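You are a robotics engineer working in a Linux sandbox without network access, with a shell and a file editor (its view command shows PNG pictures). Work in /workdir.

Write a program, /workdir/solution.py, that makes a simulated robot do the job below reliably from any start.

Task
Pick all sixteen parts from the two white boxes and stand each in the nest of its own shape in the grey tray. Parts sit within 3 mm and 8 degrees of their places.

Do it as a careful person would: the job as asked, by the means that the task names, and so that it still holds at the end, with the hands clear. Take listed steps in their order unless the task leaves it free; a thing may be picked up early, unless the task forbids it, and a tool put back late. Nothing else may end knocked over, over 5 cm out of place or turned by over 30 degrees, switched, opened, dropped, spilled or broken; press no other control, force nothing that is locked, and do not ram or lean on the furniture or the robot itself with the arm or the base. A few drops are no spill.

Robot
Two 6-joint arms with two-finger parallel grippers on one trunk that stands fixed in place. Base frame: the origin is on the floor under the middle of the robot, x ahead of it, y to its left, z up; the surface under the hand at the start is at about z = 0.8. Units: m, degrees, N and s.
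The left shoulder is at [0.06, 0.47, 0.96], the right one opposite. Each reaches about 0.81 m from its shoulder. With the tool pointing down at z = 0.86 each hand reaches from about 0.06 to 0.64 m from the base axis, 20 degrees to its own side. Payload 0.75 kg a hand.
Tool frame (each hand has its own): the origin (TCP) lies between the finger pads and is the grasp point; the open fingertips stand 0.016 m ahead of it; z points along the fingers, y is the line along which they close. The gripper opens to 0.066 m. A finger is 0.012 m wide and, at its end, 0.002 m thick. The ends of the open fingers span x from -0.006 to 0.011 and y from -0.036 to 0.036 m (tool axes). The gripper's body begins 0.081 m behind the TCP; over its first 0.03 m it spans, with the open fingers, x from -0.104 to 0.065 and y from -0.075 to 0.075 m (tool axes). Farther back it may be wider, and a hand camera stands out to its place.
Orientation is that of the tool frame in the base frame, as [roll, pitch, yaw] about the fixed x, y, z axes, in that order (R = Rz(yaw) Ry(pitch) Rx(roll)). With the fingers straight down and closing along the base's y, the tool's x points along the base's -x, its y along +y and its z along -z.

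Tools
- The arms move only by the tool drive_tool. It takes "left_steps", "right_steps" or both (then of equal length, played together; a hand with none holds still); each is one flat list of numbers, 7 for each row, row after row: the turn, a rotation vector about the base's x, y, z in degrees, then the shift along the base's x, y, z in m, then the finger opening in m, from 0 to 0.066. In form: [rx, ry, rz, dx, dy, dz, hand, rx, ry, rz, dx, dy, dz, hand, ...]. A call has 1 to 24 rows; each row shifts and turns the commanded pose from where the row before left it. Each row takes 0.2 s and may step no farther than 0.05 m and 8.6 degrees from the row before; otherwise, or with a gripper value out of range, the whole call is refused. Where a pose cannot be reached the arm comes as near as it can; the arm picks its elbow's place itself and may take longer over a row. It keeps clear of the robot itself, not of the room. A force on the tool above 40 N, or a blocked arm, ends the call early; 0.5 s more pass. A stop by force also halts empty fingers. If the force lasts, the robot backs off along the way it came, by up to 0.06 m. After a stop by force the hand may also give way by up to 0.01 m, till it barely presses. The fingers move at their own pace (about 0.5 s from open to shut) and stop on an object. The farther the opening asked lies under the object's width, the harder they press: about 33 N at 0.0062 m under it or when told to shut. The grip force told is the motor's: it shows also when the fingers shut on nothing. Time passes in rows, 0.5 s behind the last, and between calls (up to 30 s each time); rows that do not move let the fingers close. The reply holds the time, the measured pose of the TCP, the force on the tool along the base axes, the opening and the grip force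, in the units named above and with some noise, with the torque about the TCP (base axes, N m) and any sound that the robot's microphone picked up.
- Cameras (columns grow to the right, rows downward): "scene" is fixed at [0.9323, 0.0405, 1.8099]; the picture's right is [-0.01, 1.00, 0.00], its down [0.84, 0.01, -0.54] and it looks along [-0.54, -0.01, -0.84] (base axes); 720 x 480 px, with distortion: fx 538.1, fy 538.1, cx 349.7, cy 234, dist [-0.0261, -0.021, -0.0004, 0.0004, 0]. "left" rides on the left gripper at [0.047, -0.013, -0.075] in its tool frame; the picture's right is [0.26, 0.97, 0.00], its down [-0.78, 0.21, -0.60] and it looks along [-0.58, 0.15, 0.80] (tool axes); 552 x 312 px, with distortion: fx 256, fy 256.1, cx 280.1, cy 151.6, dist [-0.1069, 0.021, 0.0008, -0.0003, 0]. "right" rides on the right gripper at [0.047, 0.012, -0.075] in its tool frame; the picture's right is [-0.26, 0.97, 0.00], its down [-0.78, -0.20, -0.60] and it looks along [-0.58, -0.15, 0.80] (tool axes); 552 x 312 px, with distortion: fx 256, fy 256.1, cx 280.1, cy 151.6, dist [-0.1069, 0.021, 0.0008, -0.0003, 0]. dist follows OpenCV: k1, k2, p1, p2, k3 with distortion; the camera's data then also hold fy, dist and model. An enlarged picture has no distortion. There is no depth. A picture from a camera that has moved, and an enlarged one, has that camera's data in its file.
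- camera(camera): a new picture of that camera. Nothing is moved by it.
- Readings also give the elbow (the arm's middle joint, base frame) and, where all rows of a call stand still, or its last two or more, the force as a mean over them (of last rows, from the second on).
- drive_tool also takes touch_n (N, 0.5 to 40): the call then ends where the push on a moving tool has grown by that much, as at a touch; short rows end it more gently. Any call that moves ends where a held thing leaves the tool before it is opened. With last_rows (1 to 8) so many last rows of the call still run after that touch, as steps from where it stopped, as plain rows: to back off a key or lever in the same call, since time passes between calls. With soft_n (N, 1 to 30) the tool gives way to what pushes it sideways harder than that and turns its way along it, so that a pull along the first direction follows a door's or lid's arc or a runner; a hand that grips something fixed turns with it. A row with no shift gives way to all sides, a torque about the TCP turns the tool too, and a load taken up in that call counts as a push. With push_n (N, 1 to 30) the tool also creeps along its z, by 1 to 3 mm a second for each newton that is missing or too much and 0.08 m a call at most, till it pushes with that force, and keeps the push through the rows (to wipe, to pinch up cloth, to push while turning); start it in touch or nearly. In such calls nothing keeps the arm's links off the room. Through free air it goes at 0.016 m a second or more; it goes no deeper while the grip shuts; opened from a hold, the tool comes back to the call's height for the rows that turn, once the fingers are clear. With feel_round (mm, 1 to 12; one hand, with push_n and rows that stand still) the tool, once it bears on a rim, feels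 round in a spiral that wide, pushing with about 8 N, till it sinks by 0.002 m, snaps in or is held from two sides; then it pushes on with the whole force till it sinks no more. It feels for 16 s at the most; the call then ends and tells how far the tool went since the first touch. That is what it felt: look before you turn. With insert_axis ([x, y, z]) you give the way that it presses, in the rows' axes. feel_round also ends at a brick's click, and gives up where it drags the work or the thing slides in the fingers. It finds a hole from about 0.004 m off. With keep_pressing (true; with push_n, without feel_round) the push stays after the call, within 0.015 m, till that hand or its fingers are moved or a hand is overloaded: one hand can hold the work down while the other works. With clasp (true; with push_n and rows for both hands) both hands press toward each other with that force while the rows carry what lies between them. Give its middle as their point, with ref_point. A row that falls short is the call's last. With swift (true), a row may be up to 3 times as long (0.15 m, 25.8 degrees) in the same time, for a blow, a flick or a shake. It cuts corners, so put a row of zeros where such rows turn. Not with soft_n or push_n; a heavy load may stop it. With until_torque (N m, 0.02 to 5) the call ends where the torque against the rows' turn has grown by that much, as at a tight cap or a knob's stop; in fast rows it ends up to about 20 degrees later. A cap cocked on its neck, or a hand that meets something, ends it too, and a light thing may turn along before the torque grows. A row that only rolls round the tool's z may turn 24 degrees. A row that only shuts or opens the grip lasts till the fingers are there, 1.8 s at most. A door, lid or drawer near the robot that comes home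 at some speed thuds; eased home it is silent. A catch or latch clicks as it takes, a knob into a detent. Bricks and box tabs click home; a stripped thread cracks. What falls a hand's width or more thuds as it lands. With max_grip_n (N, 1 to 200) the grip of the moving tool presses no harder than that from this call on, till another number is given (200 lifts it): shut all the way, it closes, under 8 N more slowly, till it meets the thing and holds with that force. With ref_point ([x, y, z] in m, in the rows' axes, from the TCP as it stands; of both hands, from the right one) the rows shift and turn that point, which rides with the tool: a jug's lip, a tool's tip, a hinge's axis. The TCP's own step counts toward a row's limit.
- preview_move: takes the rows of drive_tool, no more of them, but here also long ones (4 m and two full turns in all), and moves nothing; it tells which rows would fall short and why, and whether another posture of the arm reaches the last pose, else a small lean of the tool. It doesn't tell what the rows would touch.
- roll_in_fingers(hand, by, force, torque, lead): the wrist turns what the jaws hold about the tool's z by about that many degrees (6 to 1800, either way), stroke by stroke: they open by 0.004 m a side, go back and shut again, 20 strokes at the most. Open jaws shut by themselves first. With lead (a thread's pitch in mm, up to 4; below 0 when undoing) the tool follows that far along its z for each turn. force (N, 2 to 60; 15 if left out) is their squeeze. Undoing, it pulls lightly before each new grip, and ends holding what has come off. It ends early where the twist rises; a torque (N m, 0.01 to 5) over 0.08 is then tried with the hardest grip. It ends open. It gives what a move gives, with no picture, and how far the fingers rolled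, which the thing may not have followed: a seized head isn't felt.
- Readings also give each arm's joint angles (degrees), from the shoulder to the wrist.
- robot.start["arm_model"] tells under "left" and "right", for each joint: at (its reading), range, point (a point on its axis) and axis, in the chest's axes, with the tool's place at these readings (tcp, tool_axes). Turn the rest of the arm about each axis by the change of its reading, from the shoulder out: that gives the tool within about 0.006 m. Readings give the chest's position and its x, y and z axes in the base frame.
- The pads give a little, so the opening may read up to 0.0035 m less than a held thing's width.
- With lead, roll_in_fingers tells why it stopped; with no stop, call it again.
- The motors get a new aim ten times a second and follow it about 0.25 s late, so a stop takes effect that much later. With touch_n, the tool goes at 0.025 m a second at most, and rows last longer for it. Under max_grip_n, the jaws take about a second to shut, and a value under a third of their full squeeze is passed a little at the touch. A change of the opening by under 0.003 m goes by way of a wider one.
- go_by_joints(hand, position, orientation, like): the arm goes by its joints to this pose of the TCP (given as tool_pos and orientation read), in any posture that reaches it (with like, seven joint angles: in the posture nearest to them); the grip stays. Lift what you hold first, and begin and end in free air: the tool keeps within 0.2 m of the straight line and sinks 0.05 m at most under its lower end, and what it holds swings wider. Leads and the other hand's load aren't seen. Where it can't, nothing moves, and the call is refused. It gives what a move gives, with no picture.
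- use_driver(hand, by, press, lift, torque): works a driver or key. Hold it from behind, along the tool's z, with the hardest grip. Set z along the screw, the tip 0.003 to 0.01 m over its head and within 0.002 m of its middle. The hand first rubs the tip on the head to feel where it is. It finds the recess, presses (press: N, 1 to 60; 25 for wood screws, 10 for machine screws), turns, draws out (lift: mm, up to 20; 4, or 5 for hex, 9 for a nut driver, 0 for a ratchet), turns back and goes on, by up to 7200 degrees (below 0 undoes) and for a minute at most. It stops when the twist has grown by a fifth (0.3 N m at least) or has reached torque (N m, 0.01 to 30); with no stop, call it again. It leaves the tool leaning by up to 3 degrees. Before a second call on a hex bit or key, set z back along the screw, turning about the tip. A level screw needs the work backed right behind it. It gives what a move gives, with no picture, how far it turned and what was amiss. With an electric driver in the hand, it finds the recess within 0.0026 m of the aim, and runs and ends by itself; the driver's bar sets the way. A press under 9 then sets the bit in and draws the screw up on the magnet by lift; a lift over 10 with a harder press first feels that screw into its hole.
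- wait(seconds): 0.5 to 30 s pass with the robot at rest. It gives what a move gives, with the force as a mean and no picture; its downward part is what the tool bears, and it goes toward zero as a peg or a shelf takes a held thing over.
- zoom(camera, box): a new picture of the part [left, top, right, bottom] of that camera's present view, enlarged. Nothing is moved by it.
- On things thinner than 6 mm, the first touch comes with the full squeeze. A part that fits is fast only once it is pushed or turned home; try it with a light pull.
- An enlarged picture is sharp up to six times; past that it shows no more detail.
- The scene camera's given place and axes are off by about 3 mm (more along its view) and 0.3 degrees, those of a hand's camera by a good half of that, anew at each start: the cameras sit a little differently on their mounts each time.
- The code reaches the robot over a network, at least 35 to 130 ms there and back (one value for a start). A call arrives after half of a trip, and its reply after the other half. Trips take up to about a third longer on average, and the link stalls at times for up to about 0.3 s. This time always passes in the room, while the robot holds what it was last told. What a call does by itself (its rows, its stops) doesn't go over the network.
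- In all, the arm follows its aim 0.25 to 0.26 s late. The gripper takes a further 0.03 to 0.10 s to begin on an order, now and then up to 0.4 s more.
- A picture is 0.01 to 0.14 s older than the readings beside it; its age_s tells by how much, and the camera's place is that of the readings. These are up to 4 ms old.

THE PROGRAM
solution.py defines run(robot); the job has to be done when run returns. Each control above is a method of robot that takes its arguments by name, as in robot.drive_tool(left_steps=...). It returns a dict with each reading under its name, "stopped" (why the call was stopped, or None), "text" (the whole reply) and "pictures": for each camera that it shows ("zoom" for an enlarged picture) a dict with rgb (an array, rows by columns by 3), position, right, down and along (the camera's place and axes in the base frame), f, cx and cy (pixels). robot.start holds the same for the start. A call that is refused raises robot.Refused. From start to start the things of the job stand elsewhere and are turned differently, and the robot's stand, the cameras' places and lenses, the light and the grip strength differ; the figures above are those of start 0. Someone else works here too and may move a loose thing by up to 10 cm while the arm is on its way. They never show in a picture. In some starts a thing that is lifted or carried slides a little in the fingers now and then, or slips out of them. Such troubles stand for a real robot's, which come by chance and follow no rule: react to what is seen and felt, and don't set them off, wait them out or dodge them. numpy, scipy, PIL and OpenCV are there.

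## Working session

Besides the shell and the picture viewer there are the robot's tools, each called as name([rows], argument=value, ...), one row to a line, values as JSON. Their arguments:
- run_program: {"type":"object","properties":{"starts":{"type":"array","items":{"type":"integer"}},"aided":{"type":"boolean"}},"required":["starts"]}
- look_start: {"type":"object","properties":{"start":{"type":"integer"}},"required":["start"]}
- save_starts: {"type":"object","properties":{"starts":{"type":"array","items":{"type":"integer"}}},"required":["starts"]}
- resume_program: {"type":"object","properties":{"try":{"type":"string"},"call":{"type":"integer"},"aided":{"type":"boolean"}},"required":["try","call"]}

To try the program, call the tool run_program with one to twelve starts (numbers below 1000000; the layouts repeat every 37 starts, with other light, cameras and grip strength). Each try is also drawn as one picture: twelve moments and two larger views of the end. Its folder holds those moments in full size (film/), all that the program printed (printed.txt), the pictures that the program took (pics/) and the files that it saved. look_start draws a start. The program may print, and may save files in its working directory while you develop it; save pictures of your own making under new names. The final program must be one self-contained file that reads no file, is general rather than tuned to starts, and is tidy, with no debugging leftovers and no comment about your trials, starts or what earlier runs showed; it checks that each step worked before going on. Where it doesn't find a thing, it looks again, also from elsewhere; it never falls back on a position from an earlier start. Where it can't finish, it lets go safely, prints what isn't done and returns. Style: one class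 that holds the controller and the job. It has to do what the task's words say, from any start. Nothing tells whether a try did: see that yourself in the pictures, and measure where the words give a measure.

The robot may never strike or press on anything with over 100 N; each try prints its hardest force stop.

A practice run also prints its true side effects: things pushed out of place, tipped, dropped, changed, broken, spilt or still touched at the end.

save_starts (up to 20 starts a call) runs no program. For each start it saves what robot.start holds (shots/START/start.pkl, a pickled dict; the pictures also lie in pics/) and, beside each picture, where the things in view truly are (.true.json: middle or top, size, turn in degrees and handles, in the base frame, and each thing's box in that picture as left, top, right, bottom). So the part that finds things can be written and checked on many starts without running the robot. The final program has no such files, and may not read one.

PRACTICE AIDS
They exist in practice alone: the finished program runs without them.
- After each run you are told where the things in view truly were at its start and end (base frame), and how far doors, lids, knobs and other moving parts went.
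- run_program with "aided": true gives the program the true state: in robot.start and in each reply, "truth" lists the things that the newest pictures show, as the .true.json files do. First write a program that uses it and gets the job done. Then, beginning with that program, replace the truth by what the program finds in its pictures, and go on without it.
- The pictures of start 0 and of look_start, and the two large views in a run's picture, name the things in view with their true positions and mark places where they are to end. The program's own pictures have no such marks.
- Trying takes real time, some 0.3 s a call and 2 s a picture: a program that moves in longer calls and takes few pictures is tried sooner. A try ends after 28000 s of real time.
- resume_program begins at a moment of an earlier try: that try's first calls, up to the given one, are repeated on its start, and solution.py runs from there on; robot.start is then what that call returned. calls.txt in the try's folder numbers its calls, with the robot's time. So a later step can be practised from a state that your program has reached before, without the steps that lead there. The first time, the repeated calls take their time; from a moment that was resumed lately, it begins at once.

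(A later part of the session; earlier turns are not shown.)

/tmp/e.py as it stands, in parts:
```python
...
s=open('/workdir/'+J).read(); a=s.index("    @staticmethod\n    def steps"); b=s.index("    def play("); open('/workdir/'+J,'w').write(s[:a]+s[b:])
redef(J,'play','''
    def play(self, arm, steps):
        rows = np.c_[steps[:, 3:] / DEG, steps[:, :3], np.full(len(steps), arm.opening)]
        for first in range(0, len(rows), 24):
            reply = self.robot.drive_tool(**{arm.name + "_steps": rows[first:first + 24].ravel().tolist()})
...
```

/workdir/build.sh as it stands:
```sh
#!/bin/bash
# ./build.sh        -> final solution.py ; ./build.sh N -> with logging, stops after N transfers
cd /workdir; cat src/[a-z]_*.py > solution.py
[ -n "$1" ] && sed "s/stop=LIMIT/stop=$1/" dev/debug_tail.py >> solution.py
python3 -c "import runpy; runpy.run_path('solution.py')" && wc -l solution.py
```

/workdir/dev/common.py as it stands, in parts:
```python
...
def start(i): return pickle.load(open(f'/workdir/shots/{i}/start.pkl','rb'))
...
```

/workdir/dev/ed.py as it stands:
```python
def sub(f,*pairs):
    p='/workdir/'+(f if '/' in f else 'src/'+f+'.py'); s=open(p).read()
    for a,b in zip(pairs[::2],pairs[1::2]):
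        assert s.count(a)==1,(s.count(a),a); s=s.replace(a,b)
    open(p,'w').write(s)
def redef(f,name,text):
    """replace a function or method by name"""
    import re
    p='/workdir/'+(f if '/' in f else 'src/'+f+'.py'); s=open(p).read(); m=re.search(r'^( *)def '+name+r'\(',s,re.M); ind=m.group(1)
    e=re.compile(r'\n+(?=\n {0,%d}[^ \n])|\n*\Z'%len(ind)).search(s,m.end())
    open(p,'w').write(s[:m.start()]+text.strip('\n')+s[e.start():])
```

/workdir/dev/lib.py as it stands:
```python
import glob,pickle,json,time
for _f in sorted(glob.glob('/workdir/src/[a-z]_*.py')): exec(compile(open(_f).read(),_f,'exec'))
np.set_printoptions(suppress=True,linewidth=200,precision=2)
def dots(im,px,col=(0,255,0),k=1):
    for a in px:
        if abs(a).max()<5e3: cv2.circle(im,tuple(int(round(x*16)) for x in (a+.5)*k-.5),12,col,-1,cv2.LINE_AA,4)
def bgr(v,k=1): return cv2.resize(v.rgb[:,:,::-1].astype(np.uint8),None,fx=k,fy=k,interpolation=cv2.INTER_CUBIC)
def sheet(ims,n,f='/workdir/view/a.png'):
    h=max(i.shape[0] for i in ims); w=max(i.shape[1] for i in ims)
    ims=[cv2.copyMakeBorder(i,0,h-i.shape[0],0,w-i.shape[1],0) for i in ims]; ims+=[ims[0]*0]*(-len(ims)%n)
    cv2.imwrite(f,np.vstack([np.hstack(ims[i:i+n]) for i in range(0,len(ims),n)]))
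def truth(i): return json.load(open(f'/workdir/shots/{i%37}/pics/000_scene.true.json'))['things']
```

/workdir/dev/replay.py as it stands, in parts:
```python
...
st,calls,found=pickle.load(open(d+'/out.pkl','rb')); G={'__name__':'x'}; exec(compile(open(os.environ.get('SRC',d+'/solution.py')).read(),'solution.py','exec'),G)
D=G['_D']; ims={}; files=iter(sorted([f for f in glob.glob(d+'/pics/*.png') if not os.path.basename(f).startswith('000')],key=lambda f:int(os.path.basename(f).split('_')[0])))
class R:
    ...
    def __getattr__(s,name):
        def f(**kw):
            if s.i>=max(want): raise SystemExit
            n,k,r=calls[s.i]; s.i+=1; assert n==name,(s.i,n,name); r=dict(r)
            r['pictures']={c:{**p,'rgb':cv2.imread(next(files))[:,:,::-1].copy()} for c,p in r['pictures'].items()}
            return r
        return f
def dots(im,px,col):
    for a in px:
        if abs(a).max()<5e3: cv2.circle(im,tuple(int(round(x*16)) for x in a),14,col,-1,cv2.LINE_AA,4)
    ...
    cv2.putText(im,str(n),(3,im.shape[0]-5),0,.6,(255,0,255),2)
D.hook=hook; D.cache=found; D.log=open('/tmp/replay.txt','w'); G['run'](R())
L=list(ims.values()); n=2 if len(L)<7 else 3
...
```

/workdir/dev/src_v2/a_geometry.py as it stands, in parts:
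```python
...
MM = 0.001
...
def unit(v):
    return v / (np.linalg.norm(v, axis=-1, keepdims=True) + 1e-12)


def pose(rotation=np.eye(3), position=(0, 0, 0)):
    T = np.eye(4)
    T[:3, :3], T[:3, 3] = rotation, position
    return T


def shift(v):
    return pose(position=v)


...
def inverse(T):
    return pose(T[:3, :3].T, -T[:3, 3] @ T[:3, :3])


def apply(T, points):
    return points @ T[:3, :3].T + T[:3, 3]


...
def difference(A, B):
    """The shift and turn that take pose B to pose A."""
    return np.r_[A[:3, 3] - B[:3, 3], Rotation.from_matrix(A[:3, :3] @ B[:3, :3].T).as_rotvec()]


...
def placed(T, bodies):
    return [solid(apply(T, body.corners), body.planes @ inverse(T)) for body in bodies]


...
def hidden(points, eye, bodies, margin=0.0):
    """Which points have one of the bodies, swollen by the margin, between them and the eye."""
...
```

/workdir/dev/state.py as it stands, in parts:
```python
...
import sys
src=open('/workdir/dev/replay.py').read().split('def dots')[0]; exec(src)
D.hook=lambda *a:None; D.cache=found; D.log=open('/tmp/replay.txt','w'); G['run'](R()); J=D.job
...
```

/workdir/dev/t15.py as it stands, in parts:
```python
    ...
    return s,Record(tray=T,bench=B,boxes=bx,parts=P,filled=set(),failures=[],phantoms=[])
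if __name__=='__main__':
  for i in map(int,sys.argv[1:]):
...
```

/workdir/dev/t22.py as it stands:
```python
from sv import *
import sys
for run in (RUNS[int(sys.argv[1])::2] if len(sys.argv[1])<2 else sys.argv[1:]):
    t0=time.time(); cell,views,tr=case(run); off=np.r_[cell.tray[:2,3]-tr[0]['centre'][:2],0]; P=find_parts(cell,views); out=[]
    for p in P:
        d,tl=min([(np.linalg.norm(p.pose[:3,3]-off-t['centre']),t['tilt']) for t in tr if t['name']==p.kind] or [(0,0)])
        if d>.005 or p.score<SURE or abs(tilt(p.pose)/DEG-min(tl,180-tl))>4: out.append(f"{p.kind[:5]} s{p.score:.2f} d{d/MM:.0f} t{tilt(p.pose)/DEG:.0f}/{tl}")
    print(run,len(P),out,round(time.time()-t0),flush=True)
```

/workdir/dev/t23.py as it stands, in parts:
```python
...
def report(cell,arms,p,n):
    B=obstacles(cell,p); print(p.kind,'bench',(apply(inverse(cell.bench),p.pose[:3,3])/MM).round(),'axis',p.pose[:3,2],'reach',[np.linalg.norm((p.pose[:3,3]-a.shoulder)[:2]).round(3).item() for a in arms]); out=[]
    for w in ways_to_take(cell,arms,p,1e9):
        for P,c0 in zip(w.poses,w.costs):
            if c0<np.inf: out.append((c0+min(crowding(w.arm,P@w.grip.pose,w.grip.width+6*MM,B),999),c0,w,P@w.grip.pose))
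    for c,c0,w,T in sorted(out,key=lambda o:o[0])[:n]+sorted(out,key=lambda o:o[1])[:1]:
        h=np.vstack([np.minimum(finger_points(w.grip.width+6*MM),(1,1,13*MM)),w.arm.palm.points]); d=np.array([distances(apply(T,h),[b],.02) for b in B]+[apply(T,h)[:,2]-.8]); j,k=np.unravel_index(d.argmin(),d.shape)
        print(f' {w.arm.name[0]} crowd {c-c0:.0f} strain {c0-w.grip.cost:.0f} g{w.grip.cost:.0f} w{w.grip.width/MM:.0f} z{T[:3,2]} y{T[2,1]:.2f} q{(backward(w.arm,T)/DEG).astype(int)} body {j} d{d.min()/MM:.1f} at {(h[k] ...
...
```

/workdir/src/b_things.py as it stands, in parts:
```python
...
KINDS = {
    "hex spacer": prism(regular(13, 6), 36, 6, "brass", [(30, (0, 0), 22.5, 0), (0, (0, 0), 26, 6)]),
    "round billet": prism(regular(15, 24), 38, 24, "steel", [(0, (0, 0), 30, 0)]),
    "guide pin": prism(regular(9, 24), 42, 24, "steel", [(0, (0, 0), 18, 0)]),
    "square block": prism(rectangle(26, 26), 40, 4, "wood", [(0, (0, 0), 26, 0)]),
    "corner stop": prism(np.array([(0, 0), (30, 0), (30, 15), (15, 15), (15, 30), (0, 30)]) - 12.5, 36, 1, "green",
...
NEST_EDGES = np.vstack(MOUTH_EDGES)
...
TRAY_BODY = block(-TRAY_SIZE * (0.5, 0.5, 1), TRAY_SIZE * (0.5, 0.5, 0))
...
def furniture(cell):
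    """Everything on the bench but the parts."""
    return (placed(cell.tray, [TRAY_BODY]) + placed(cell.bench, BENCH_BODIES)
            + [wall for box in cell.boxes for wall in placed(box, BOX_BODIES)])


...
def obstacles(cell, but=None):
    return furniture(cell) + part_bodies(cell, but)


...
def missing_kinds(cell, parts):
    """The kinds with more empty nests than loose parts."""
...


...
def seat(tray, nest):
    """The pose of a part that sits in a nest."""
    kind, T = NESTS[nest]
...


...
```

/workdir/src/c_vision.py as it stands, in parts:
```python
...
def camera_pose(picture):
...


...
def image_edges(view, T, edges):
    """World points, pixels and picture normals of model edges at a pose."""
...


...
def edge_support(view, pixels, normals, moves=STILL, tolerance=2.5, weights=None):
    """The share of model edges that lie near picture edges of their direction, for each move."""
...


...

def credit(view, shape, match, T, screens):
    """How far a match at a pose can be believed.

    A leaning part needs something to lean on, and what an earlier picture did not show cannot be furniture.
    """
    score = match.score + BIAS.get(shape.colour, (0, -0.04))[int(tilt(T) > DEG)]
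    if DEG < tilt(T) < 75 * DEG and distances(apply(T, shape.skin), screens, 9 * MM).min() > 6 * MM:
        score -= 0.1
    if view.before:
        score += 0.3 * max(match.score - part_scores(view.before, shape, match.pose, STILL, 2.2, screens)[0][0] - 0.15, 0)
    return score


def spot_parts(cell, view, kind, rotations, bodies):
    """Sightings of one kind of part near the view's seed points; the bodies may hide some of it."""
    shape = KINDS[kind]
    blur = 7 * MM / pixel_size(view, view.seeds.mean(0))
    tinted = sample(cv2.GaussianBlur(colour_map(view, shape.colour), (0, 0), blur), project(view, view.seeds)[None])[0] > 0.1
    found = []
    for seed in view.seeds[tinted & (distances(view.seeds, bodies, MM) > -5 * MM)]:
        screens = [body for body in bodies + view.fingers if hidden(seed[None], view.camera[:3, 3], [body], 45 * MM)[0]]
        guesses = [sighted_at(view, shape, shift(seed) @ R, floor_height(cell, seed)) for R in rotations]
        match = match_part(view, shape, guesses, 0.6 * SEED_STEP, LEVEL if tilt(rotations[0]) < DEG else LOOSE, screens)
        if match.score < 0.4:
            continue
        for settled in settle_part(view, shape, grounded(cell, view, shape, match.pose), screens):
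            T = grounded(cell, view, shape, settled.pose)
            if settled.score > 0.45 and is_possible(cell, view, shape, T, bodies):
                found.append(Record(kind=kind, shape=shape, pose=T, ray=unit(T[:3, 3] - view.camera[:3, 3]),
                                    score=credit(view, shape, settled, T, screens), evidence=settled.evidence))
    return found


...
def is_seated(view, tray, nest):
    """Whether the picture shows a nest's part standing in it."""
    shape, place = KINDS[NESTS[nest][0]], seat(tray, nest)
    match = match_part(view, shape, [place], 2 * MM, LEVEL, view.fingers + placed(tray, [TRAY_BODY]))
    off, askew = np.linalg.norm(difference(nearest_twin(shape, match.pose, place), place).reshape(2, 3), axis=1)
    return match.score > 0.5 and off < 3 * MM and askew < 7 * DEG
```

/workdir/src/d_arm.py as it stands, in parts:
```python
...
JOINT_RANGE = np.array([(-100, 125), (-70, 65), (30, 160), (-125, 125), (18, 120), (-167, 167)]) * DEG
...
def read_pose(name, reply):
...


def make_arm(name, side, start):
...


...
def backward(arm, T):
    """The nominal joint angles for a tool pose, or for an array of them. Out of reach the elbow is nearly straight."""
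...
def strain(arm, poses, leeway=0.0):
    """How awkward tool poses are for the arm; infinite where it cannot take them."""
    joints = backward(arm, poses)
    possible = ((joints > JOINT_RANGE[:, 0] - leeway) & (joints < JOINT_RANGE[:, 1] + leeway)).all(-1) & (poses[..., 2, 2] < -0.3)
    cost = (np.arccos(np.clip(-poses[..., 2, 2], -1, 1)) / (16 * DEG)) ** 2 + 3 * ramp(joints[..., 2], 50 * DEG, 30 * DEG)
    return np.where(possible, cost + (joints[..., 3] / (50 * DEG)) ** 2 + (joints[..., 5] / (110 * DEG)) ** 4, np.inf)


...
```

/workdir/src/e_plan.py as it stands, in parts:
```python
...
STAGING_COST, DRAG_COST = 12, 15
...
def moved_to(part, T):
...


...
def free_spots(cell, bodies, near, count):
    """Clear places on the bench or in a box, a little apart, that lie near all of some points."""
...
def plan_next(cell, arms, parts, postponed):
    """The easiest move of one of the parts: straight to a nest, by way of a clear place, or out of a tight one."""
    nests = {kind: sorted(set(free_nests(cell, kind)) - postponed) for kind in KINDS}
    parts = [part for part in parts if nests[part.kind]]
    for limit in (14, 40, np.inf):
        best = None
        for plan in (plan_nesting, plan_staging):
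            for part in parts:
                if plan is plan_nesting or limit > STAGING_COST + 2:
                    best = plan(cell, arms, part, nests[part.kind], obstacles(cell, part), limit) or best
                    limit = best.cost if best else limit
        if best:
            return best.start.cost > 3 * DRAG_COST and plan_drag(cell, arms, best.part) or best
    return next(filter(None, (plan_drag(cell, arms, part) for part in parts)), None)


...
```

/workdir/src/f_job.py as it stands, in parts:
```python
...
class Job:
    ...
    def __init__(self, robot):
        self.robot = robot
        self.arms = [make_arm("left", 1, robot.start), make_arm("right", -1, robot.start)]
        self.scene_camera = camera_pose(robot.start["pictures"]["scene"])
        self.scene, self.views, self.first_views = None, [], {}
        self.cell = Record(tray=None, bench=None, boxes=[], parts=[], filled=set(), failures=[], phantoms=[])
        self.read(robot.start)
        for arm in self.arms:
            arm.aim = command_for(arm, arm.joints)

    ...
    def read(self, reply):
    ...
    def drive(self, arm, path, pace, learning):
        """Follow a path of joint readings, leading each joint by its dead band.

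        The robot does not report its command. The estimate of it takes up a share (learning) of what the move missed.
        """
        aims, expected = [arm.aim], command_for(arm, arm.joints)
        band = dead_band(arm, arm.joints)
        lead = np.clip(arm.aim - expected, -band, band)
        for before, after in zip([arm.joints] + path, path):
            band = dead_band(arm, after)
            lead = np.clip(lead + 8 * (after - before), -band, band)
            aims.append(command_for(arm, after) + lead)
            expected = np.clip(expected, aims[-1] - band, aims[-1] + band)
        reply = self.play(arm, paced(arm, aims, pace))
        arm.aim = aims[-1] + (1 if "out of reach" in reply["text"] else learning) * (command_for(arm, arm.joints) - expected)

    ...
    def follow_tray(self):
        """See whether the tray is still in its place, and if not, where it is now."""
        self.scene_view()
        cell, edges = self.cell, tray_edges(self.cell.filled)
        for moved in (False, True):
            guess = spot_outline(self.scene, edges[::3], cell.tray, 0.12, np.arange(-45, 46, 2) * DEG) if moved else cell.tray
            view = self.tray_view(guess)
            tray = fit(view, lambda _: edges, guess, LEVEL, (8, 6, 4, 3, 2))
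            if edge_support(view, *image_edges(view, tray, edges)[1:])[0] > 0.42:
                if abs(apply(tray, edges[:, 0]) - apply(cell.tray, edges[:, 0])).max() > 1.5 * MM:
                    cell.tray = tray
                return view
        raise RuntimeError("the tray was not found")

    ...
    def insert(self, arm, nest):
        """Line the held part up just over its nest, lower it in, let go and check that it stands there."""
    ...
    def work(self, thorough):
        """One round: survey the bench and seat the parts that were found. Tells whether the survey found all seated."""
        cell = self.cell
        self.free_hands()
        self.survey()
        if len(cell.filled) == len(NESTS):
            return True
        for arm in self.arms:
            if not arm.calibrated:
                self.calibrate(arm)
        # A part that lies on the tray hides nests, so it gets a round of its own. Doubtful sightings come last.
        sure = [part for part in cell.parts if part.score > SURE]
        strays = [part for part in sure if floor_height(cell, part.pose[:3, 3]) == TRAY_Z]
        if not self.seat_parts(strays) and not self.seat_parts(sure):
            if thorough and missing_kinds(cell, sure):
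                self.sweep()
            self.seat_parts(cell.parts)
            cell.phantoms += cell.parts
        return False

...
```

resume_program(try="016_start30", call=604)

```text
start 30: the program ran to its end; ended at 1016 s after 146 calls; force stops 1, the hardest at 42 N; side effects: none; picture: runs/018_start30/film.png
truly, at the start (base frame, m): grey nest tray middle [0.36, -0.04, 0.811], turned -90.0 degrees; hex spacer middle [0.232, -0.216, 0.818], turned 129.0 degrees; hex spacer middle [0.225, 0.274, 0.818], turned -173.0 degrees; hex spacer middle [0.418, 0.209, 0.822], turned -51.0 degrees; round billet middle [0.298, 0.327, 0.823], turned -22.0 degrees; round billet middle [0.427, 0.316, 0.823], turned 54.0 degrees; guide pin middle [0.358, 0.439, 0.821], turned 65.0 degrees; guide pin middle [0.273, 0.23, 0.825], turned 57.0 degrees; square block middle [0.432, -0.512, 0.82], turned 12.0 degrees; square block middle [0.628, -0.232, 0.82], turned -28.0 degrees; corner stop middle [0.441, 0.431, 0.818], turned 43.0 degrees; corner stop middle [0.34, -0.358, 0.822], turned 37.0 degrees; clamp wedge middle [0.339, 0.203, 0.822], turned 36.0 degrees; clamp wedge middle [0.313, -0.287, 0.822], turned 166.0 degrees; feed cam middle [0.239, -0.443, 0.818], turned 100.0 degrees; feed cam middle [0.501, -0.444, 0.818], turned 163.0 degrees
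truly, at the end (base frame, m): grey nest tray middle [0.36, -0.04, 0.811], turned -90.0 degrees; hex spacer middle [0.303, -0.068, 0.826], turned 151.0 degrees; hex spacer middle [0.416, -0.04, 0.826], turned 179.0 degrees; hex spacer middle [0.361, 0.071, 0.826], turned -60.0 degrees; round billet middle [0.304, 0.101, 0.827], turned -51.0 degrees; round billet middle [0.361, -0.04, 0.827], turned 19.0 degrees; guide pin middle [0.36, 0.016, 0.829], turned 17.0 degrees; guide pin middle [0.304, -0.124, 0.829], turned -17.0 degrees; square block middle [0.359, -0.097, 0.828], turned -179.0 degrees; square block middle [0.36, -0.152, 0.828], turned 1.0 degrees; corner stop middle [0.414, -0.099, 0.826], turned -180.0 degrees; corner stop middle [0.307, -0.182, 0.826], turned -90.0 degrees; clamp wedge middle [0.303, 0.043, 0.826], turned 90.0 degrees; clamp wedge middle [0.417, 0.016, 0.826], turned -180.0 degrees; feed cam middle [0.416, -0.157, 0.826], turned -180.0 degrees; feed cam middle [0.421, 0.072, 0.826], turned -91.0 degrees
All sixteen parts stand in their nests.
```

```bash
cd /workdir && sed -n '25,31p' runs/017_start23/log.txt | sed -E 's/ +/ /g' | cut -c1-130; grep -v "seated\|stops so" runs/018_start30/log.txt | grep -v "travel" | head -22 | sed -E 's/ +/ /g' | cut -c1-130
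```

```text
[25 746s c15] DRAG [ 1.7 5.2 5.7 -0.2 -0.7 0.7] [4.2, -0.4, 1.5]
[26 748s c15] steer [-1.9 -2.1 -1.8 0.1 0.4 -0.3]
[28 751s c15] steer [-0.4 1. -0.3 -0. -0.2 0.1]
[29 751s c15] part 85 [ 2.4 6.3 0.2 -0. -0. -1.5]
[29 751s c18] MOVE right feed cam [ 584.1 -527. ] nest None w 25 cost 11.33 4.49 lean [30, 30] q5 [-151, 91]
[31 760s c18] travel [ 0. 0.1 -1.5 0.1 -0.4 -0.2]
[32 760s c18] part 88 [-1.3 -0.4 -0.1 0. -0. 0.1]
[17 829s c11] SURVEY tray [361.7 -38.2] filled 15 MISSING ['feed cam']
[32 841s c22] SURVEY tray [361.7 -38.2] filled 15 MISSING ['feed cam']
[47 854s c31] SURVEY tray [361.7 -38.2] filled 15 MISSING ['feed cam']
[96 921s c47] MOVE right feed cam [ 506. -437.5] nest None w 0 cost 22.03 6.74 lean [24, 24] q5 [59, 46]
[98 938s c47] part 86 [-0.6 0.2 0. 0. -0. 0.7]
[99 940s c47] steer [ 0.1 1.6 -0.2 -0.1 -0.2 0.4]
[100 940s c47] part 74 [ 0.3 -0.1 0.1 0. 0. 1. ]
[101 942s c47] steer [ 1.4 -0.1 1.9 -0. -0.3 -0.1]
[102 947s c47] DRAG [ 1.2 3.9 5.8 0.1 -0.9 -0. ] [4.7, 2.0, 2.9]
[103 948s c47] steer [-1. -1.5 0.3 -0.3 0.3 0.1]
[105 951s c47] steer [-0.5 0.3 0.9 0.2 -0.1 -0.3]
[106 951s c47] part 84 [ 3.9 4. 0. -0. -0. 0.2]
[106 951s c48] MOVE right feed cam [ 491.3 -477.8] nest None w 25 cost 20.31 1.68 lean [15, 15] q5 [-157, 85]
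[109 961s c48] part 89 [-0.9 0.8 -0. 0. 0. 0.6]
[110 963s c48] steer [-1.2 -0.5 -0.9 0.1 -0.1 0.2]
[111 963s c48] part 87 [ 0.5 -0.2 0.1 0. -0. 0.1]
[112 964s c48] steer [ 1. -1.6 -0.7 0. 0.3 -0.1]
[114 968s c48] steer [-0.1 -0.1 -1.5 -0.1 -0.3 -0.2]
[115 968s c48] load 80/83 [-0.5 1.1 -0.3 -0.1 -0.2 -0.5] w 23.80
[118 977s c49] load 82/81 [ 0.1 0. -0. 0. -0. 0. ] w 23.80
[119 978s c49] steer [ 0.7 0.5 -1.9 -0.1 -0.1 -0. ]
[120 980s c49] steer [ 0.8 1.1 2.5 0.2 -0.1 -0.1]
```

```bash
cd /workdir && sed -n '540,625p' runs/016_start25/log.txt | grep "PRESS\|seated\|load" | sed -E 's/ [0-9]+s c[0-9]+\]//; s/ +/ /g' | cut -c1-80 | head -36; export OMP_NUM_THREADS=1; timeout 550 python dev/replay.py 016_start21 67 269 322 355 356 357 >/dev/null; grep -n "calib" runs/016_start21/log.txt | sed -E 's/ +/ /g' | cut -c1-90 | tail -5; sed -n '215,232p' runs/016_start21/log.txt | grep "MOVE\|tray" | sed -E 's/ +/ /g' | cut -c1-110
```

```text
[523 seated 2 hex spacer True 0/68 [ 0.1 -0.9 -0.2]
[523 seated 3 pusher head True 86 [-0.7 -0.2 -0.6]
[523 seated 4 clamp wedge True 89 [-0.4 -1.2 -1.1]
[523 seated 5 round billet True 82 [-0.9 0.1 -0.3]
[523 seated 6 square block True 88 [-0.3 -1.3 0.8]
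[523 seated 7 square block True 89 [-1. -1.6 -0.2]
[523 seated 8 round billet True 79 [-0.1 -1.5 5.3]
[523 seated 9 guide pin True 78 [-1.1 -0.4 -0.6]
[523 seated 10 hex spacer True 73 [-0.5 -0.8 -0.6]
[523 seated 11 feed cam True 84 [-0.5 -1. 1.4]
[523 seated 12 corner stop True 86 [ 0.2 -1.4 0.5]
[523 seated 13 hex spacer True 80 [-0.4 -0.4 -1.7]
[523 seated 15 feed cam True 0/94 [-1.1 -0.7 -0.2]
[543 load 64/89 [-1.1 1. -0.8 0.7 -0.1 -0.2] w 16.60
[545 load 78/80 [ 0. 0. 0. -0. -0.1 0. ] w 16.60
[547 load 82/83 [ 0.1 -0. -0. 0. 0.1 -0. ] w 16.60
[549 load 84/84 [ 0. 0. 0. -0. 0. 0.] w 16.60
[550 PRESS [ 0.6 -0.2 -13. 0.7 -0.1 0. ] F [-1.5, 3.4, -0.8]
[551 load 74/75 [-0.1 -0. 0. 0. -0.1 -0. ] w 16.60
[552 PRESS [ 0.8 -0.7 -14.6 0.7 -0.1 -0.1] F [-3.3, 6.8, 4.5]
[555 seated 1 guide pin True 78 [ 0.7 -1.2 2.3]
[566 load 76/88 [-1.2 -1.8 1. 0. -0.7 -0.6] w 30.70
[568 load 88/89 [ 0.1 0. 0. -0. 0. 0. ] w 30.70
[570 load 92/92 [ 0.2 0.1 -0.1 -0. 0.2 0. ] w 30.70
[571 PRESS [-1.7 0.6 -9.2 -0.1 -0.1 -0. ] F [0.0, 1.7, 1.9]
[572 load 86/86 [-0.1 -0.1 0.1 0. -0.2 -0. ] w 30.70
[573 PRESS [ -2.2 0.7 -12.1 0.2 -0.4 0.2] F [-0.7, 0.3, 2.6]
[576 seated 14 clamp wedge True 85 [0.1 1.3 0.1]
[580 seated 0 corner stop True 87 [-1.2 -1.8 0.2]
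[580 seated 1 guide pin True 72 [-0.5 -0.5 1.3]
[580 seated 2 hex spacer True 69 [ 0.1 -0.9 0. ]
[580 seated 3 pusher head True 85 [-0.7 -0.2 -0.6]
[580 seated 4 clamp wedge True 88 [-0.4 -1.2 -1.3]
[580 seated 5 round billet True 82 [-0.9 0.1 -1.1]
[580 seated 6 square block True 87 [-0.3 -1.3 0.8]
[580 seated 7 square block True 90 [-1. -1.6 -0.2]
16:[33 63s c25] calib right [-1.8 -8.4 4. 3.6 -0.2 0.4] 346 0.92
18:[35 67s c25] calib right [-1.2 1. -0.1 0.2 -0.1 0.2] 205 0.92
20:[37 71s c25] calib right [-0.2 -1.9 -0.1 0.1 -0. 0.2] 313 0.93
22:[40 78s c26] calib right [ 0.5 0.7 -0.4 -0.1 0. -0. ] 353 0.91
24:[42 82s c26] calib right [-1. -1. -0.8 -0.1 -0.1 -0.1] 271 0.90
[360 584s c237] tray 134 0.86 [ 0.2 -0.6 -0.8 0.2] miss [-2.8 0.9 38.8 0.6 0. -0.3]
[362 586s c237] tray 83 0.85 [0.9 1.4 0.4 0. ] miss [-3.4 -5.3 2. -0.5 0.5 -0.1]
[364 587s c237] tray 80 0.84 [ 0.4 0.1 0.2 -0.1] miss [ 0.1 -0.5 7. 0.3 -0.1 0.3]
```

View /workdir/view/a.png

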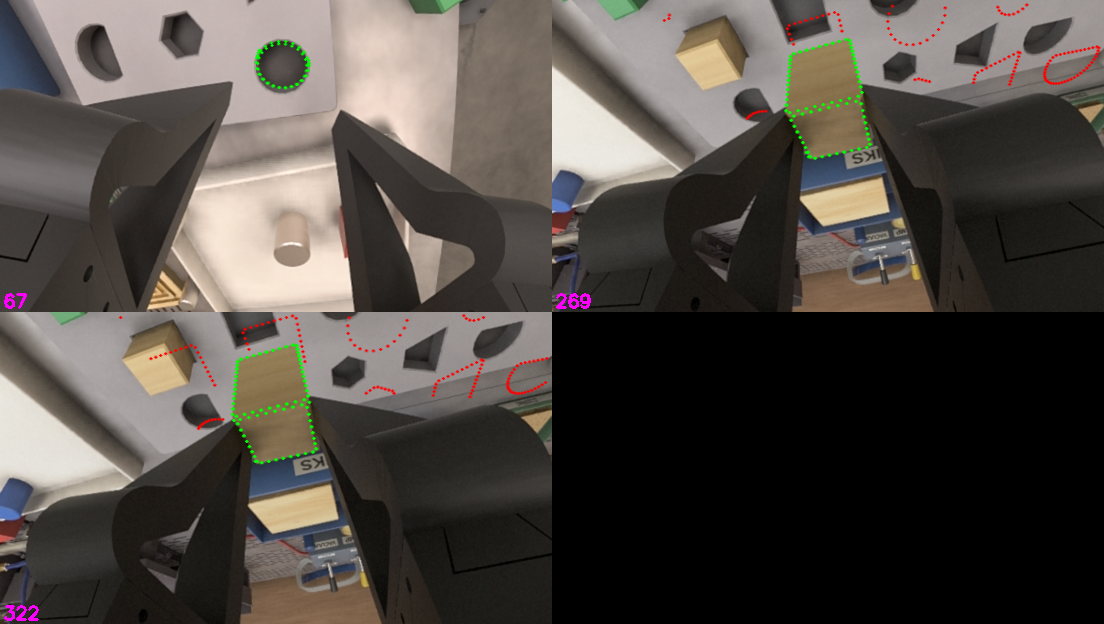

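```bash
cd /workdir && sed -n '169,182p;199,222p' runs/016_start21/log.txt | sed -E 's/ [0-9]+s c[0-9]+\]//; s/ +/ /g' | cut -c1-125 | grep -v "part \|SURVEY"; n=$(grep -n "not seen standing" runs/016_start25/log.txt | cut -d: -f1); sed -n "$((n-62)),${n}p" runs/016_start25/log.txt | grep "PRESS\|seated\|miss" | sed -E 's/ [0-9]+s c[0-9]+\]//; s/ +/ /g' | cut -c1-90 | tail -22
```

```text
[269 FAIL see_tray the tray is not where it was seen 
[273 travel [-0.1 -2.6 2.2 -0. -0.2 -0.1]
[274 load 91/92 [ 0. 0. 0. 0. -0. 0.] w 25.00
[275 steer [-0.1 -0.3 0.8 -0.2 0.1 -0. ]
[276 PRESS [ 69.8 -150. -17.3 -0.1 -0.3 30. ] F [0.2, 0.6, 8.6]
[278 steer [ 1.3 -1. 1.4 -0.2 -0. -0.1]
[280 travel [-0. 0.2 0.2 -0. -0. 0.1]
[282 seated 0 corner stop True 86 [ 0.5 -1.4 0. ]
[282 seated 5 round billet True 0/76 [-0.6 -1.2 2.8]
[282 seated 6 square block True 84 [-0.3 -1.3 0.4]
[294 MOVE right square block [ 619.8 -296.2] nest 7 w 26 cost 0.89 3.79 lean [15, 15] q5 [-17, 43]
[295 travel [-0.4 0.5 1.1 0. 0.2 -0. ]
[322 FAIL see_tray the tray is not where it was seen 
[326 travel [ 0.9 -2.9 3.1 0.1 -0. -0.3]
[327 load 88/88 [ 0. -0. 0. -0. 0. 0.] w 25.00
[328 steer [-0.4 0.7 2.7 0.1 -0. -0.3]
[329 PRESS [ 68.6 -149.3 -17.2 0. -0.1 30. ] F [-2.1, -0.5, 3.1]
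[331 steer [-0.1 -0.6 2. 0. 0.1 -0. ]
[333 travel [-1.2 0.7 2.2 0. -0.2 0.1]
[335 seated 0 corner stop True 84 [-0.3 -1.7 -0.6]
[335 seated 5 round billet True 0/76 [-0.6 -1.2 3. ]
[335 seated 6 square block True 84 [-0.3 -1.4 0.4]
[347 MOVE right square block [ 618.7 -295.6] nest 7 w 26 cost 3.35 3.79 lean [15, 15] q5 [85, 43]
[348 travel [ 1.9 2.6 5.3 0.2 -0.4 0.4]
[350 steer [ 0.4 -1. 0.2 -0.1 0. 0. ]
[352 steer [-0.8 -0.9 -1.8 -0.3 0.1 -0.5]
[354 steer [-1.9 -1.9 -6. -0.2 0.8 -0.2]
[355 steer [ 1.7 0.4 -1.6 0.1 -0.1 0.1]
[357 steer [ 1.4 0.8 -5.8 -0.4 0.2 0.2]
[358 load 72/91 [ 0.8 2. 1.3 0.1 -0.3 -0.4] w 25.00
[359 travel [-2.5 -0.1 -2. 0.3 0.1 -0.1]
[483 tray 57 0.87 [0.4 0.3 0.1 0. ] miss [-1.8 -0.1 2.1 0.3 0.4 -0.1]
[485 tray 38 0.90 [-0.5 -0.4 0. 0. ] miss [ 0.2 0.5 1.6 0.2 -0. 0. ]
[486 PRESS [ 1. -0.2 -1. -0.3 -0.3 0.3] F [-5.8, 5.0, 11.0]
[488 tray 53 0.89 [-0.9 0.8 -0.4 0.1] miss [ 1.5 -1.4 4.6 -0.2 -0.2 0.2]
[490 tray 39 0.90 [ 0.9 -1.8 0.2 -0. ] miss [-0.6 3.9 3.3 -0. -0.3 0. ]
[492 tray 54 0.85 [ 0.2 1.8 0.2 -0. ] miss [-1.1 -0.7 4. 0. 0. 0. ]
[494 tray 50 0.87 [ 0.1 -0.1 0. 0. ] miss [-0.1 1.9 3.8 0. 0.2 -0. ]
[495 PRESS [ 0.8 -0.5 -1.2 -0.7 0. 0. ] F [-6.4, 4.4, 12.1]
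[497 tray 52 0.90 [-1.1 0.1 -0.4 0.1] miss [ 2.6 -2.4 3.6 -0.8 0.2 -0.3]
[499 tray 52 0.83 [ 1. -0.4 0.5 -0. ] miss [-1.1 -1.7 3.2 -0.1 -0.2 0.1]
[501 tray 53 0.85 [ 0. -0.2 0. 0. ] miss [-0.1 -0.2 4.9 -0.1 -0.1 -0. ]
[502 PRESS [ 3.2 -2.6 0.4 -1.1 -0.5 0.5] F [-2.3, 3.3, 10.3]
[504 tray 51 0.74 [-1. -1.5 -0.3 0.1] miss [ 3.3 -1.9 6.4 -1.3 -0.4 0.4]
[506 tray 52 0.86 [ 1.3 1.6 0.3 -0. ] miss [ 0. -0.3 4.5 -0.1 -0.1 0.2]
[507 PRESS [ 2.7 -3.5 0.2 -1.2 -0.5 0.4] F [-2.5, 1.3, 9.4]
[509 tray 49 0.84 [-1.3 -1.7 -0.4 0.1] miss [ 6.3 -1.9 3.7 -0.9 -0.4 0.4]
[511 tray 53 0.85 [ 1.2 1.6 0.4 -0.1] miss [-2.7 -3.5 2.8 0. -0.2 -0.1]
[513 tray 53 0.86 [-0.3 0.4 -0.1 -0. ] miss [-0.3 -0.4 3.7 0. -0.1 0.1]
[514 PRESS [-0.7 0.9 -9. -0.2 -0.3 0.1] F [0.7, -2.0, 2.0]
[515 tray 24 0.92 [ 0.2 -0.1 0.1 0. ] miss [-0.8 0.9 -9. -0.3 -0.3 0.1]
[516 PRESS [ -1.1 0.5 -13.4 -0.5 -0.2 0.4] F [0.2, 0.5, 4.4]
[519 seated 15 feed cam False 87 [-1.4 0.5 3.9]
```

```bash
cd /workdir && sed -n '158,169p;194,199p' runs/016_start21/log.txt | sed -E 's/ [0-9]+s c[0-9]+\]//; s/ +/ /g' | cut -c1-200; python -c "
import pickle
st,c,f=pickle.load(open('runs/016_start21/out.pkl','rb'))
for i in (265,267,269,320,322,358): print(i+1,c[i][0],[c[i][2].get('right_'+k) for k in('ft_force','tool_pos','orientation','joint angles')])
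"; grep -n "set_down\|def see_part" src/f_job.py | head -3; grep "^\[27[89]\|^\[33[12]" runs/016_start21/log.txt | cut -c1-100
```

```text
[259 seated 6 square block True 86 [ 1.2 0.2 -0.4]
[259 MOVE right square block [ 492.4 -499.8] nest 7 w 26 cost 1.01 3.79 lean [15, 15] q5 [-50, 43]
[260 travel [ 0.9 -1.1 -0.4 -0.2 0. -0.3]
[261 part 88 [ 0.5 0.6 0.1 0. 0. -0.3]
[262 steer [-0.2 0. 0.5 0.1 -0.2 -0.1]
[263 part 91 [ 0.1 -0.2 0.4 0. -0. 0.1]
[264 steer [-1.5 0.4 -1.1 0.2 0.4 0.1]
[266 steer [ 0. 0.6 -0.1 0. 0.1 0.2]
[267 load 88/91 [ 0.3 1.5 -0.5 -0.2 -0.1 0.3] w 25.00
[268 travel [-1.2 2.3 -4.1 0.2 -0.3 0.3]
[269 load 91/91 [ 0.1 0. -0. -0. 0.1 -0. ] w 25.00
[269 FAIL see_tray the tray is not where it was seen 
[317 steer [ 0.8 0.4 1.1 -0.1 -0.1 0.2]
[319 steer [ 1.3 0.3 0.1 0. -0. -0. ]
[320 load 92/92 [ 0. 0.1 -0.2 -0.1 0. 0.1] w 25.00
[321 travel [-2.1 -0.5 -9.6 -0.2 0.1 0. ]
[322 load 89/90 [ 0. 0. -0. 0. 0. -0.] w 25.00
[322 FAIL see_tray the tray is not where it was seen 
266 drive_tool [[1.6, -0.1, -2.3], [0.4898, -0.4896, 0.893], [-179.9, 11.7, -146.5], [-6.0, 15.1, 0.0, 103.9, 9.3, 52.2, -44.7]]
268 drive_tool [[3.8, 1.9, -0.4], [0.5506, -0.0847, 0.8968], [-176.8, 15.1, -179.1], [42.0, 62.8, 0.0, 18.5, -12.3, 89.4, 40.6]]
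270 wait [[2.2, 2.0, -0.1], [0.5499, -0.0855, 0.8943], [-176.5, 14.8, -179.0], [42.0, 62.7, 0.0, 19.1, -12.3, 89.2, 40.6]]
321 drive_tool [[2.8, 3.0, 0.0], [0.5515, -0.0871, 0.894], [-176.0, 15.1, -179.2], [42.0, 63.6, 0.0, 17.6, -12.9, 90.1, 40.7]]
323 wait [[2.5, 3.3, -1.2], [0.5509, -0.0875, 0.8928], [-175.8, 15.0, -179.2], [42.0, 63.6, 0.0, 17.8, -12.9, 90.1, 40.7]]
359 drive_tool [[1.3, 0.5, -0.2], [0.5511, -0.087, 0.9003], [-177.2, 14.8, 179.8], [41.7, 63.1, 0.0, 17.2, -11.9, 90.5, 41.1]]
204:    def see_part(self, arm, part, window):
354:    def set_down(self, arm, goals):
384:            self.set_down(move.arm, [move.end.pose])
[278 460s c172]   steer [ 1.3 -1.   1.4 -0.2 -0.  -0.1]
[279 460s c173]   part 95 [ 1.5  0.2  0.2 -0.   0.   0.2]
[331 540s c214]   steer [-0.1 -0.6  2.   0.   0.1 -0. ]
[332 540s c215]   part 92 [-0.3  0.6  0.   0.   0.   0.1]
```

```bash
cd /workdir && cat > dev/t27.py <<'EOF'
import sys
exec(open('/workdir/dev/replay.py').read().split('def dots')[0])
old=G['fit']
def fit(view,edges_at,T,spread,reaches,prior=None,pivot=None,signed=False):
    if signed and len(D.calls) in want:
        arm=D.job.arms[1]; p=calls[len(D.calls)-1][2]['pictures']['right']
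        print('picture vs readings',G['_d'](G['camera_pose'](p)@G['inverse'](arm.mount),G['forward'](arm,arm.joints)[0]),p.get('age_s'),'base',arm.errors[12:15]*1000)
        for k in range(1,len(reaches)+1):
            P=old(view,edges_at,T,spread,reaches[:k],prior,pivot,signed); print(k,G['_d'](P,T),len(edges_at(P)))
    return old(view,edges_at,T,spread,reaches,prior,pivot,signed)
G['fit']=fit
D.hook=lambda *a:None; D.cache=found; D.log=open('/tmp/replay.txt','w'); G['run'](R())
EOF
OMP_NUM_THREADS=1 timeout 560 python dev/t27.py 016_start21 269 322 | grep -v Looking
```

```text
picture vs readings [ 0.4  0.6  0.1  0.  -0.1  0.1] 0.074 base [-6.3 -8.   0. ]
1 [ 1.8 -1.   0.4  0.1  0.   0.1] 123
2 [ 2.4 -0.4  0.  -0.   0.   0.2] 126
3 [ 2.6 -0.7 -0.1 -0.   0.   0.2] 126
4 [ 2.6 -1.3 -0.  -0.   0.   0.1] 126
5 [ 2.6 -1.5 -0.  -0.   0.   0. ] 125
6 [ 2.7 -1.4  0.  -0.   0.   0. ] 124
picture vs readings [ 0.6  0.4  0.2 -0.  -0.1  0. ] 0.097 base [-6.3 -8.   0. ]
1 [-0.6  0.8  0.3  0.1 -0.1 -0.2] 135
2 [-1.  -1.1  0.5  0.1 -0.  -0. ] 122
3 [-0.9 -0.4  0.1  0.1 -0.  -0.1] 122
4 [-0.9  0.3  0.1  0.  -0.  -0.1] 129
5 [-0.9  0.9  0.1  0.  -0.  -0.1] 135
6 [-0.7  0.9  0.   0.  -0.  -0.1] 135
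```

```bash
cd /workdir && cat > dev/pics.py <<'EOF'
"""pics.py RUN call... : the raw pictures of these calls"""
import sys,pickle,glob,os,cv2,numpy as np
d=f'/workdir/runs/{sys.argv[1]}'; want=[int(a) for a in sys.argv[2:]]; calls=pickle.load(open(d+'/out.pkl','rb'))[1]
files=iter(sorted([f for f in glob.glob(d+'/pics/*.png') if not os.path.basename(f).startswith('000')],key=lambda f:int(os.path.basename(f).split('_')[0])))
F={i+1:next(files) for i,c in enumerate(calls) for _ in c[2]['pictures']}; L=[cv2.imread(F[w]) for w in want if w in F]; n=2 if len(L)<7 else 3
h=max(i.shape[0] for i in L); w=max(i.shape[1] for i in L); L=[cv2.copyMakeBorder(i,0,h-i.shape[0],0,w-i.shape[1],0) for i in L]; L+=[L[0]*0]*(-len(L)%n)
cv2.imwrite('/workdir/view/a.png',np.vstack([np.hstack(L[i:i+n]) for i in range(0,len(L),n)]))
for w in want:
    for p in calls[w-1][2]['pictures'].values(): print(w,p['position'],p['along'],p.get('age_s'),[t.get('centre',t) for t in calls[w-1][2].get('truth') or [] if 'tray' in str(t)][:1])
EOF
python dev/pics.py 016_start21 322 360 | cut -c1-330
```

```text
322 [ 0.4869 -0.07    0.9536] [ 0.767  -0.1975 -0.6105] 0.097 [[0.548, -0.029, 0.811]]
360 [ 0.4872 -0.0702  0.9611] [ 0.7619 -0.1923 -0.6185] 0.071 [[0.548, -0.029, 0.811]]
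```

View /workdir/view/a.png

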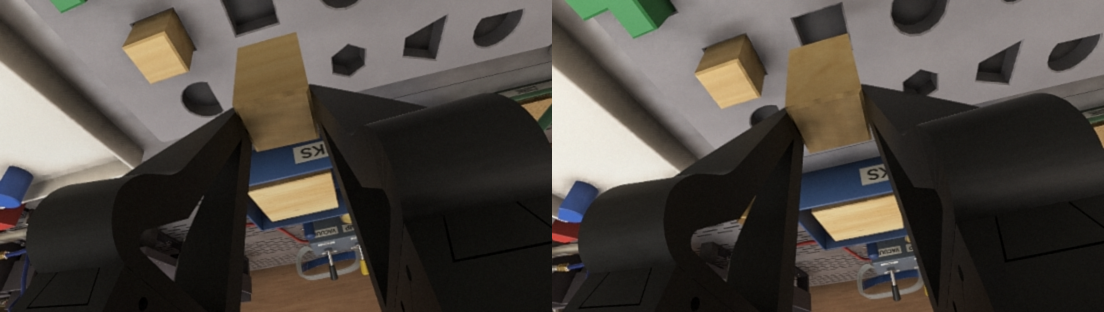

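```bash
cd /workdir && cat > dev/t28.py <<'EOF'
from lib import *
import glob
R=[]
for f in sorted(glob.glob('/workdir/runs/016_*/out.pkl')):
    st,calls,_=pickle.load(open(f,'rb')); M={a:inverse(read_pose(a,st))@camera_pose(st['pictures'][a]) for a in('left','right')}; last=st
    for i,(n,k,r) in enumerate(calls):
        if 'left_tool_pos' in r: last=r
        elif n=='camera' and k['camera']!='scene':
            a=k['camera']; d=difference(camera_pose(r['pictures'][a])@inverse(M[a]),read_pose(a,last)); R.append((np.linalg.norm(d[:3])/MM,last[a+'_joint angles'][3],i+1,int(f.split('start')[1].split('/')[0])))
R=np.array(R); print(len(R),np.percentile(R[:,0],[50,80,90,95,98,99.5])); print(R[np.argsort(-R[:,0])[:14]].round(2).tolist()); print((R[:,1]<25).sum(),(R[:,1]<30).sum()); print(r.keys() if 0 else [c[2].keys() for c in calls if c[0]=='camera'][3])
EOF
python dev/t28.py
```

```text
1260 [0.64 0.94 1.1  1.23 1.41 1.71]
[[2.38, 15.9, 878.0, 21.0], [2.32, 73.2, 161.0, 23.0], [2.07, 47.4, 94.0, 21.0], [1.84, 21.5, 605.0, 21.0], [1.81, 26.5, 349.0, 21.0], [1.8, 45.1, 336.0, 3.0], [1.71, 50.6, 416.0, 21.0], [1.71, 48.8, 96.0, 21.0], [1.67, 57.7, 92.0, 21.0], [1.62, 43.3, 23.0, 23.0], [1.57, 45.5, 410.0, 21.0], [1.53, 22.1, 21.0, 26.0], [1.52, 47.3, 184.0, 21.0], [1.5, 33.1, 21.0, 3.0]]
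22 44
dict_keys(['stopped', 'text', 'taken', 'truth', 'pictures'])
```

```bash
cd /workdir && cat > dev/t28.py <<'EOF'
from lib import *
import glob
np.set_printoptions(precision=2)
for f in sorted(glob.glob('/workdir/runs/016_*/out.pkl'))[:4]:
  st,calls,_=pickle.load(open(f,'rb'))
  for a in('left','right'):
    M=inverse(read_pose(a,st))@camera_pose(st['pictures'][a]); last=prev=st; R=[]
    for i,(n,k,r) in enumerate(calls):
        if 'left_tool_pos' in r: prev,last=last,r
        elif n=='camera' and k['camera']==a:
            T=read_pose(a,last); d=difference(camera_pose(r['pictures'][a])@inverse(M),T)[:3]/MM; R.append(np.r_[d,d@T[:3,:3],d@unit((T-read_pose(a,prev))[:3,3])])
    R=np.array(R); print(a,'mean',R.mean(0),'sd',R.std(0))
EOF
python dev/t28.py
```

```text
left mean [-0.02 -0.64 -0.28 -0.45 -0.24  0.45  0.22] sd [0.3  0.5  0.26 0.52 0.32 0.24 0.49]
right mean [ 0.25  0.14 -0.24  0.02  0.03  0.25  0.09] sd [0.27 0.3  0.36 0.32 0.38 0.35 0.38]
left mean [ 0.18  0.55 -0.19  0.5   0.17  0.06  0.07] sd [0.36 0.5  0.26 0.47 0.48 0.27 0.46]
right mean [-0.61 -0.06 -0.16  0.17  0.47  0.08  0.  ] sd [0.4  0.26 0.34 0.26 0.51 0.4  0.42]
left mean [ 0.54  0.08  0.13  0.03  0.65 -0.08  0.1 ] sd [0.49 0.36 0.23 0.34 0.37 0.24 0.37]
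right mean [ 0.01  0.3   0.27 -0.27  0.06 -0.23  0.06] sd [0.23 0.27 0.18 0.34 0.23 0.18 0.32]
left mean [ 0.41  0.47 -0.33  0.4   0.56  0.33 -0.01] sd [0.35 0.28 0.25 0.29 0.25 0.2  0.44]
right mean [-0.26  0.21 -0.03 -0.35 -0.04  0.01  0.09] sd [0.3  0.49 0.22 0.38 0.43 0.22 0.35]
```

```bash
cd /workdir && python - <<'EOF'
import sys; sys.path.insert(0,'/workdir/dev')
from ed import *
sub('d_arm','    joints = backward(arm, poses)\n    possible','    joints = backward(arm, shift(-arm.errors[12:15]) @ poses)\n    possible')
sub('f_job','''        arm.aim = aims[-1] + (1 if''','''        if arm.joints[2] < JOINT_RANGE[2, 0]:  # a stretched arm settles late
            self.read(self.robot.wait(seconds=0.7))
        arm.aim = aims[-1] + (1 if''',
'''                    cell.tray = tray
                return view''','''                    cell.tray, self.first_views = tray, {}
                return view''',
'if thorough and missing_kinds(cell, sure):','if missing_kinds(cell, sure if thorough else cell.parts):')
sub('c_vision','LEVEL, view.fingers + placed(tray, [TRAY_BODY]))','LEVEL, view.fingers + placed(tray, [TRAY_BODY]), prior=place)',
'def credit(view, shape, match, T, screens):','def credit(cell, view, shape, match, T, screens):','credit(view, shape, settled','credit(cell, view, shape, settled',
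'''    A leaning part needs something to lean on, and what an earlier picture did not show cannot be furniture.
''','''    A leaning part needs something to lean on, a part on the tray hides the nests behind it, and what an earlier
    picture did not show cannot be furniture.
''',
'''    if view.before:
''','''    behind = NEST_EDGES[hidden(apply(cell.tray, NEST_EDGES[:, 0]), view.camera[:3, 3], placed(T, shape.bodies), 2 * MM)]
    if len(behind) > 4 and shape.colour in ("steel", "black"):
        score -= 0.35 * edge_support(view, *image_edges(view, cell.tray, behind)[1:])[0]
    if view.before:
''')
sub('e_plan','best.start.cost > 3 * DRAG_COST and','best.start.cost > 2 * DRAG_COST and')
EOF
./build.sh 45; cat > dev/t29.py <<'EOF'
from t15 import *
def load(name):
    S=pickle.load(open(f'/workdir/dev/data/state_{name}.pkl','rb')); arms=[make_arm('left',1,S['start']),make_arm('right',-1,S['start'])]
    for a,d in zip(arms,S['arms']): vars(a).update(d)
    return arms,Record(**S['cell'],parts=[Record(**p,shape=KINDS[p['kind']]) for p in S['parts']],failures=[],phantoms=[])
if __name__=='__main__':
    from t23 import report
    arms,cell=load('016_start21_772'); p=cell.parts[0]; report(cell,arms,p,2); report(cell,arms,moved_to(p,seat(cell.tray,15)),4); B=obstacles(cell,p)
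    print([(s[:2]/MM).round() for s in free_spots(cell,B,[a.shoulder for a in arms],4)])
    m=plan_next(cell,arms,cell.parts,set()); print(m and (m.cost,m.end.pose[:3,3]))
EOF
export OMP_NUM_THREADS=1; python dev/t29.py & (cd dev; python t22.py 016_start21 016_start25 016_start30); wait
```

```text
1800 solution.py
feed cam bench [226. 229.  22.] axis [0. 0. 1.] reach [1.05, 0.582]
 r crowd 4 strain 1 g2 w34 z[ 0.22  0.13 -0.97] y0.00 q[  4  44  64   7  57 -29] body 34 d6.6 at [ -2 -23  13]
 r crowd 1 strain 1 g7 w34 z[ 0.22  0.13 -0.97] y0.00 q[  3  43  64   7  58 -29] body 34 d8.3 at [ -2 -23  13]
 r crowd 4 strain 1 g2 w34 z[ 0.22  0.13 -0.97] y0.00 q[  4  44  64   7  57 -29] body 34 d6.6 at [ -2 -23  13]
feed cam bench [193. 715.  24.] axis [ 0. -0.  1.] reach [0.672, 0.774]
 l crowd 0 strain 7 g9 w34 z[ 0.5   0.   -0.87] y0.00 q[ 41  61  33 -21  62  48] body 0 d10.1 at [ 8 23 13]
 l crowd 3 strain 8 g5 w34 z[ 0.5   0.   -0.87] y-0.00 q[  41   61   36  -22   61 -131] body 0 d7.1 at [-2 23 13]
 l crowd 0 strain 8 g10 w34 z[ 0.5   0.   -0.87] y-0.00 q[  41   60   37  -22   61 -130] body 59 d10.5 at [-14  35 -16]
 l crowd 4 strain 4 g16 w34 z[ 0.43 -0.25 -0.87] y0.00 q[36 54 48 -4 46  9] body 0 d6.7 at [ 8 22 13]
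 l crowd 29 strain 10 g3 w34 z[ 0.71  0.   -0.71] y-0.00 q[  44   54   56  -45   43 -108] body 53 d5.1 at [-24  44 -43]
[array([439.,   4.]), array([439.,  74.]), array([439., -76.]), array([ 439., -156.])]
None
016_start21 16 [] 21
016_start25 16 ['guide s0.63 d706 t0/0'] 65
016_start30 15 ['feed  s0.90 d5 t0/0'] 24
```

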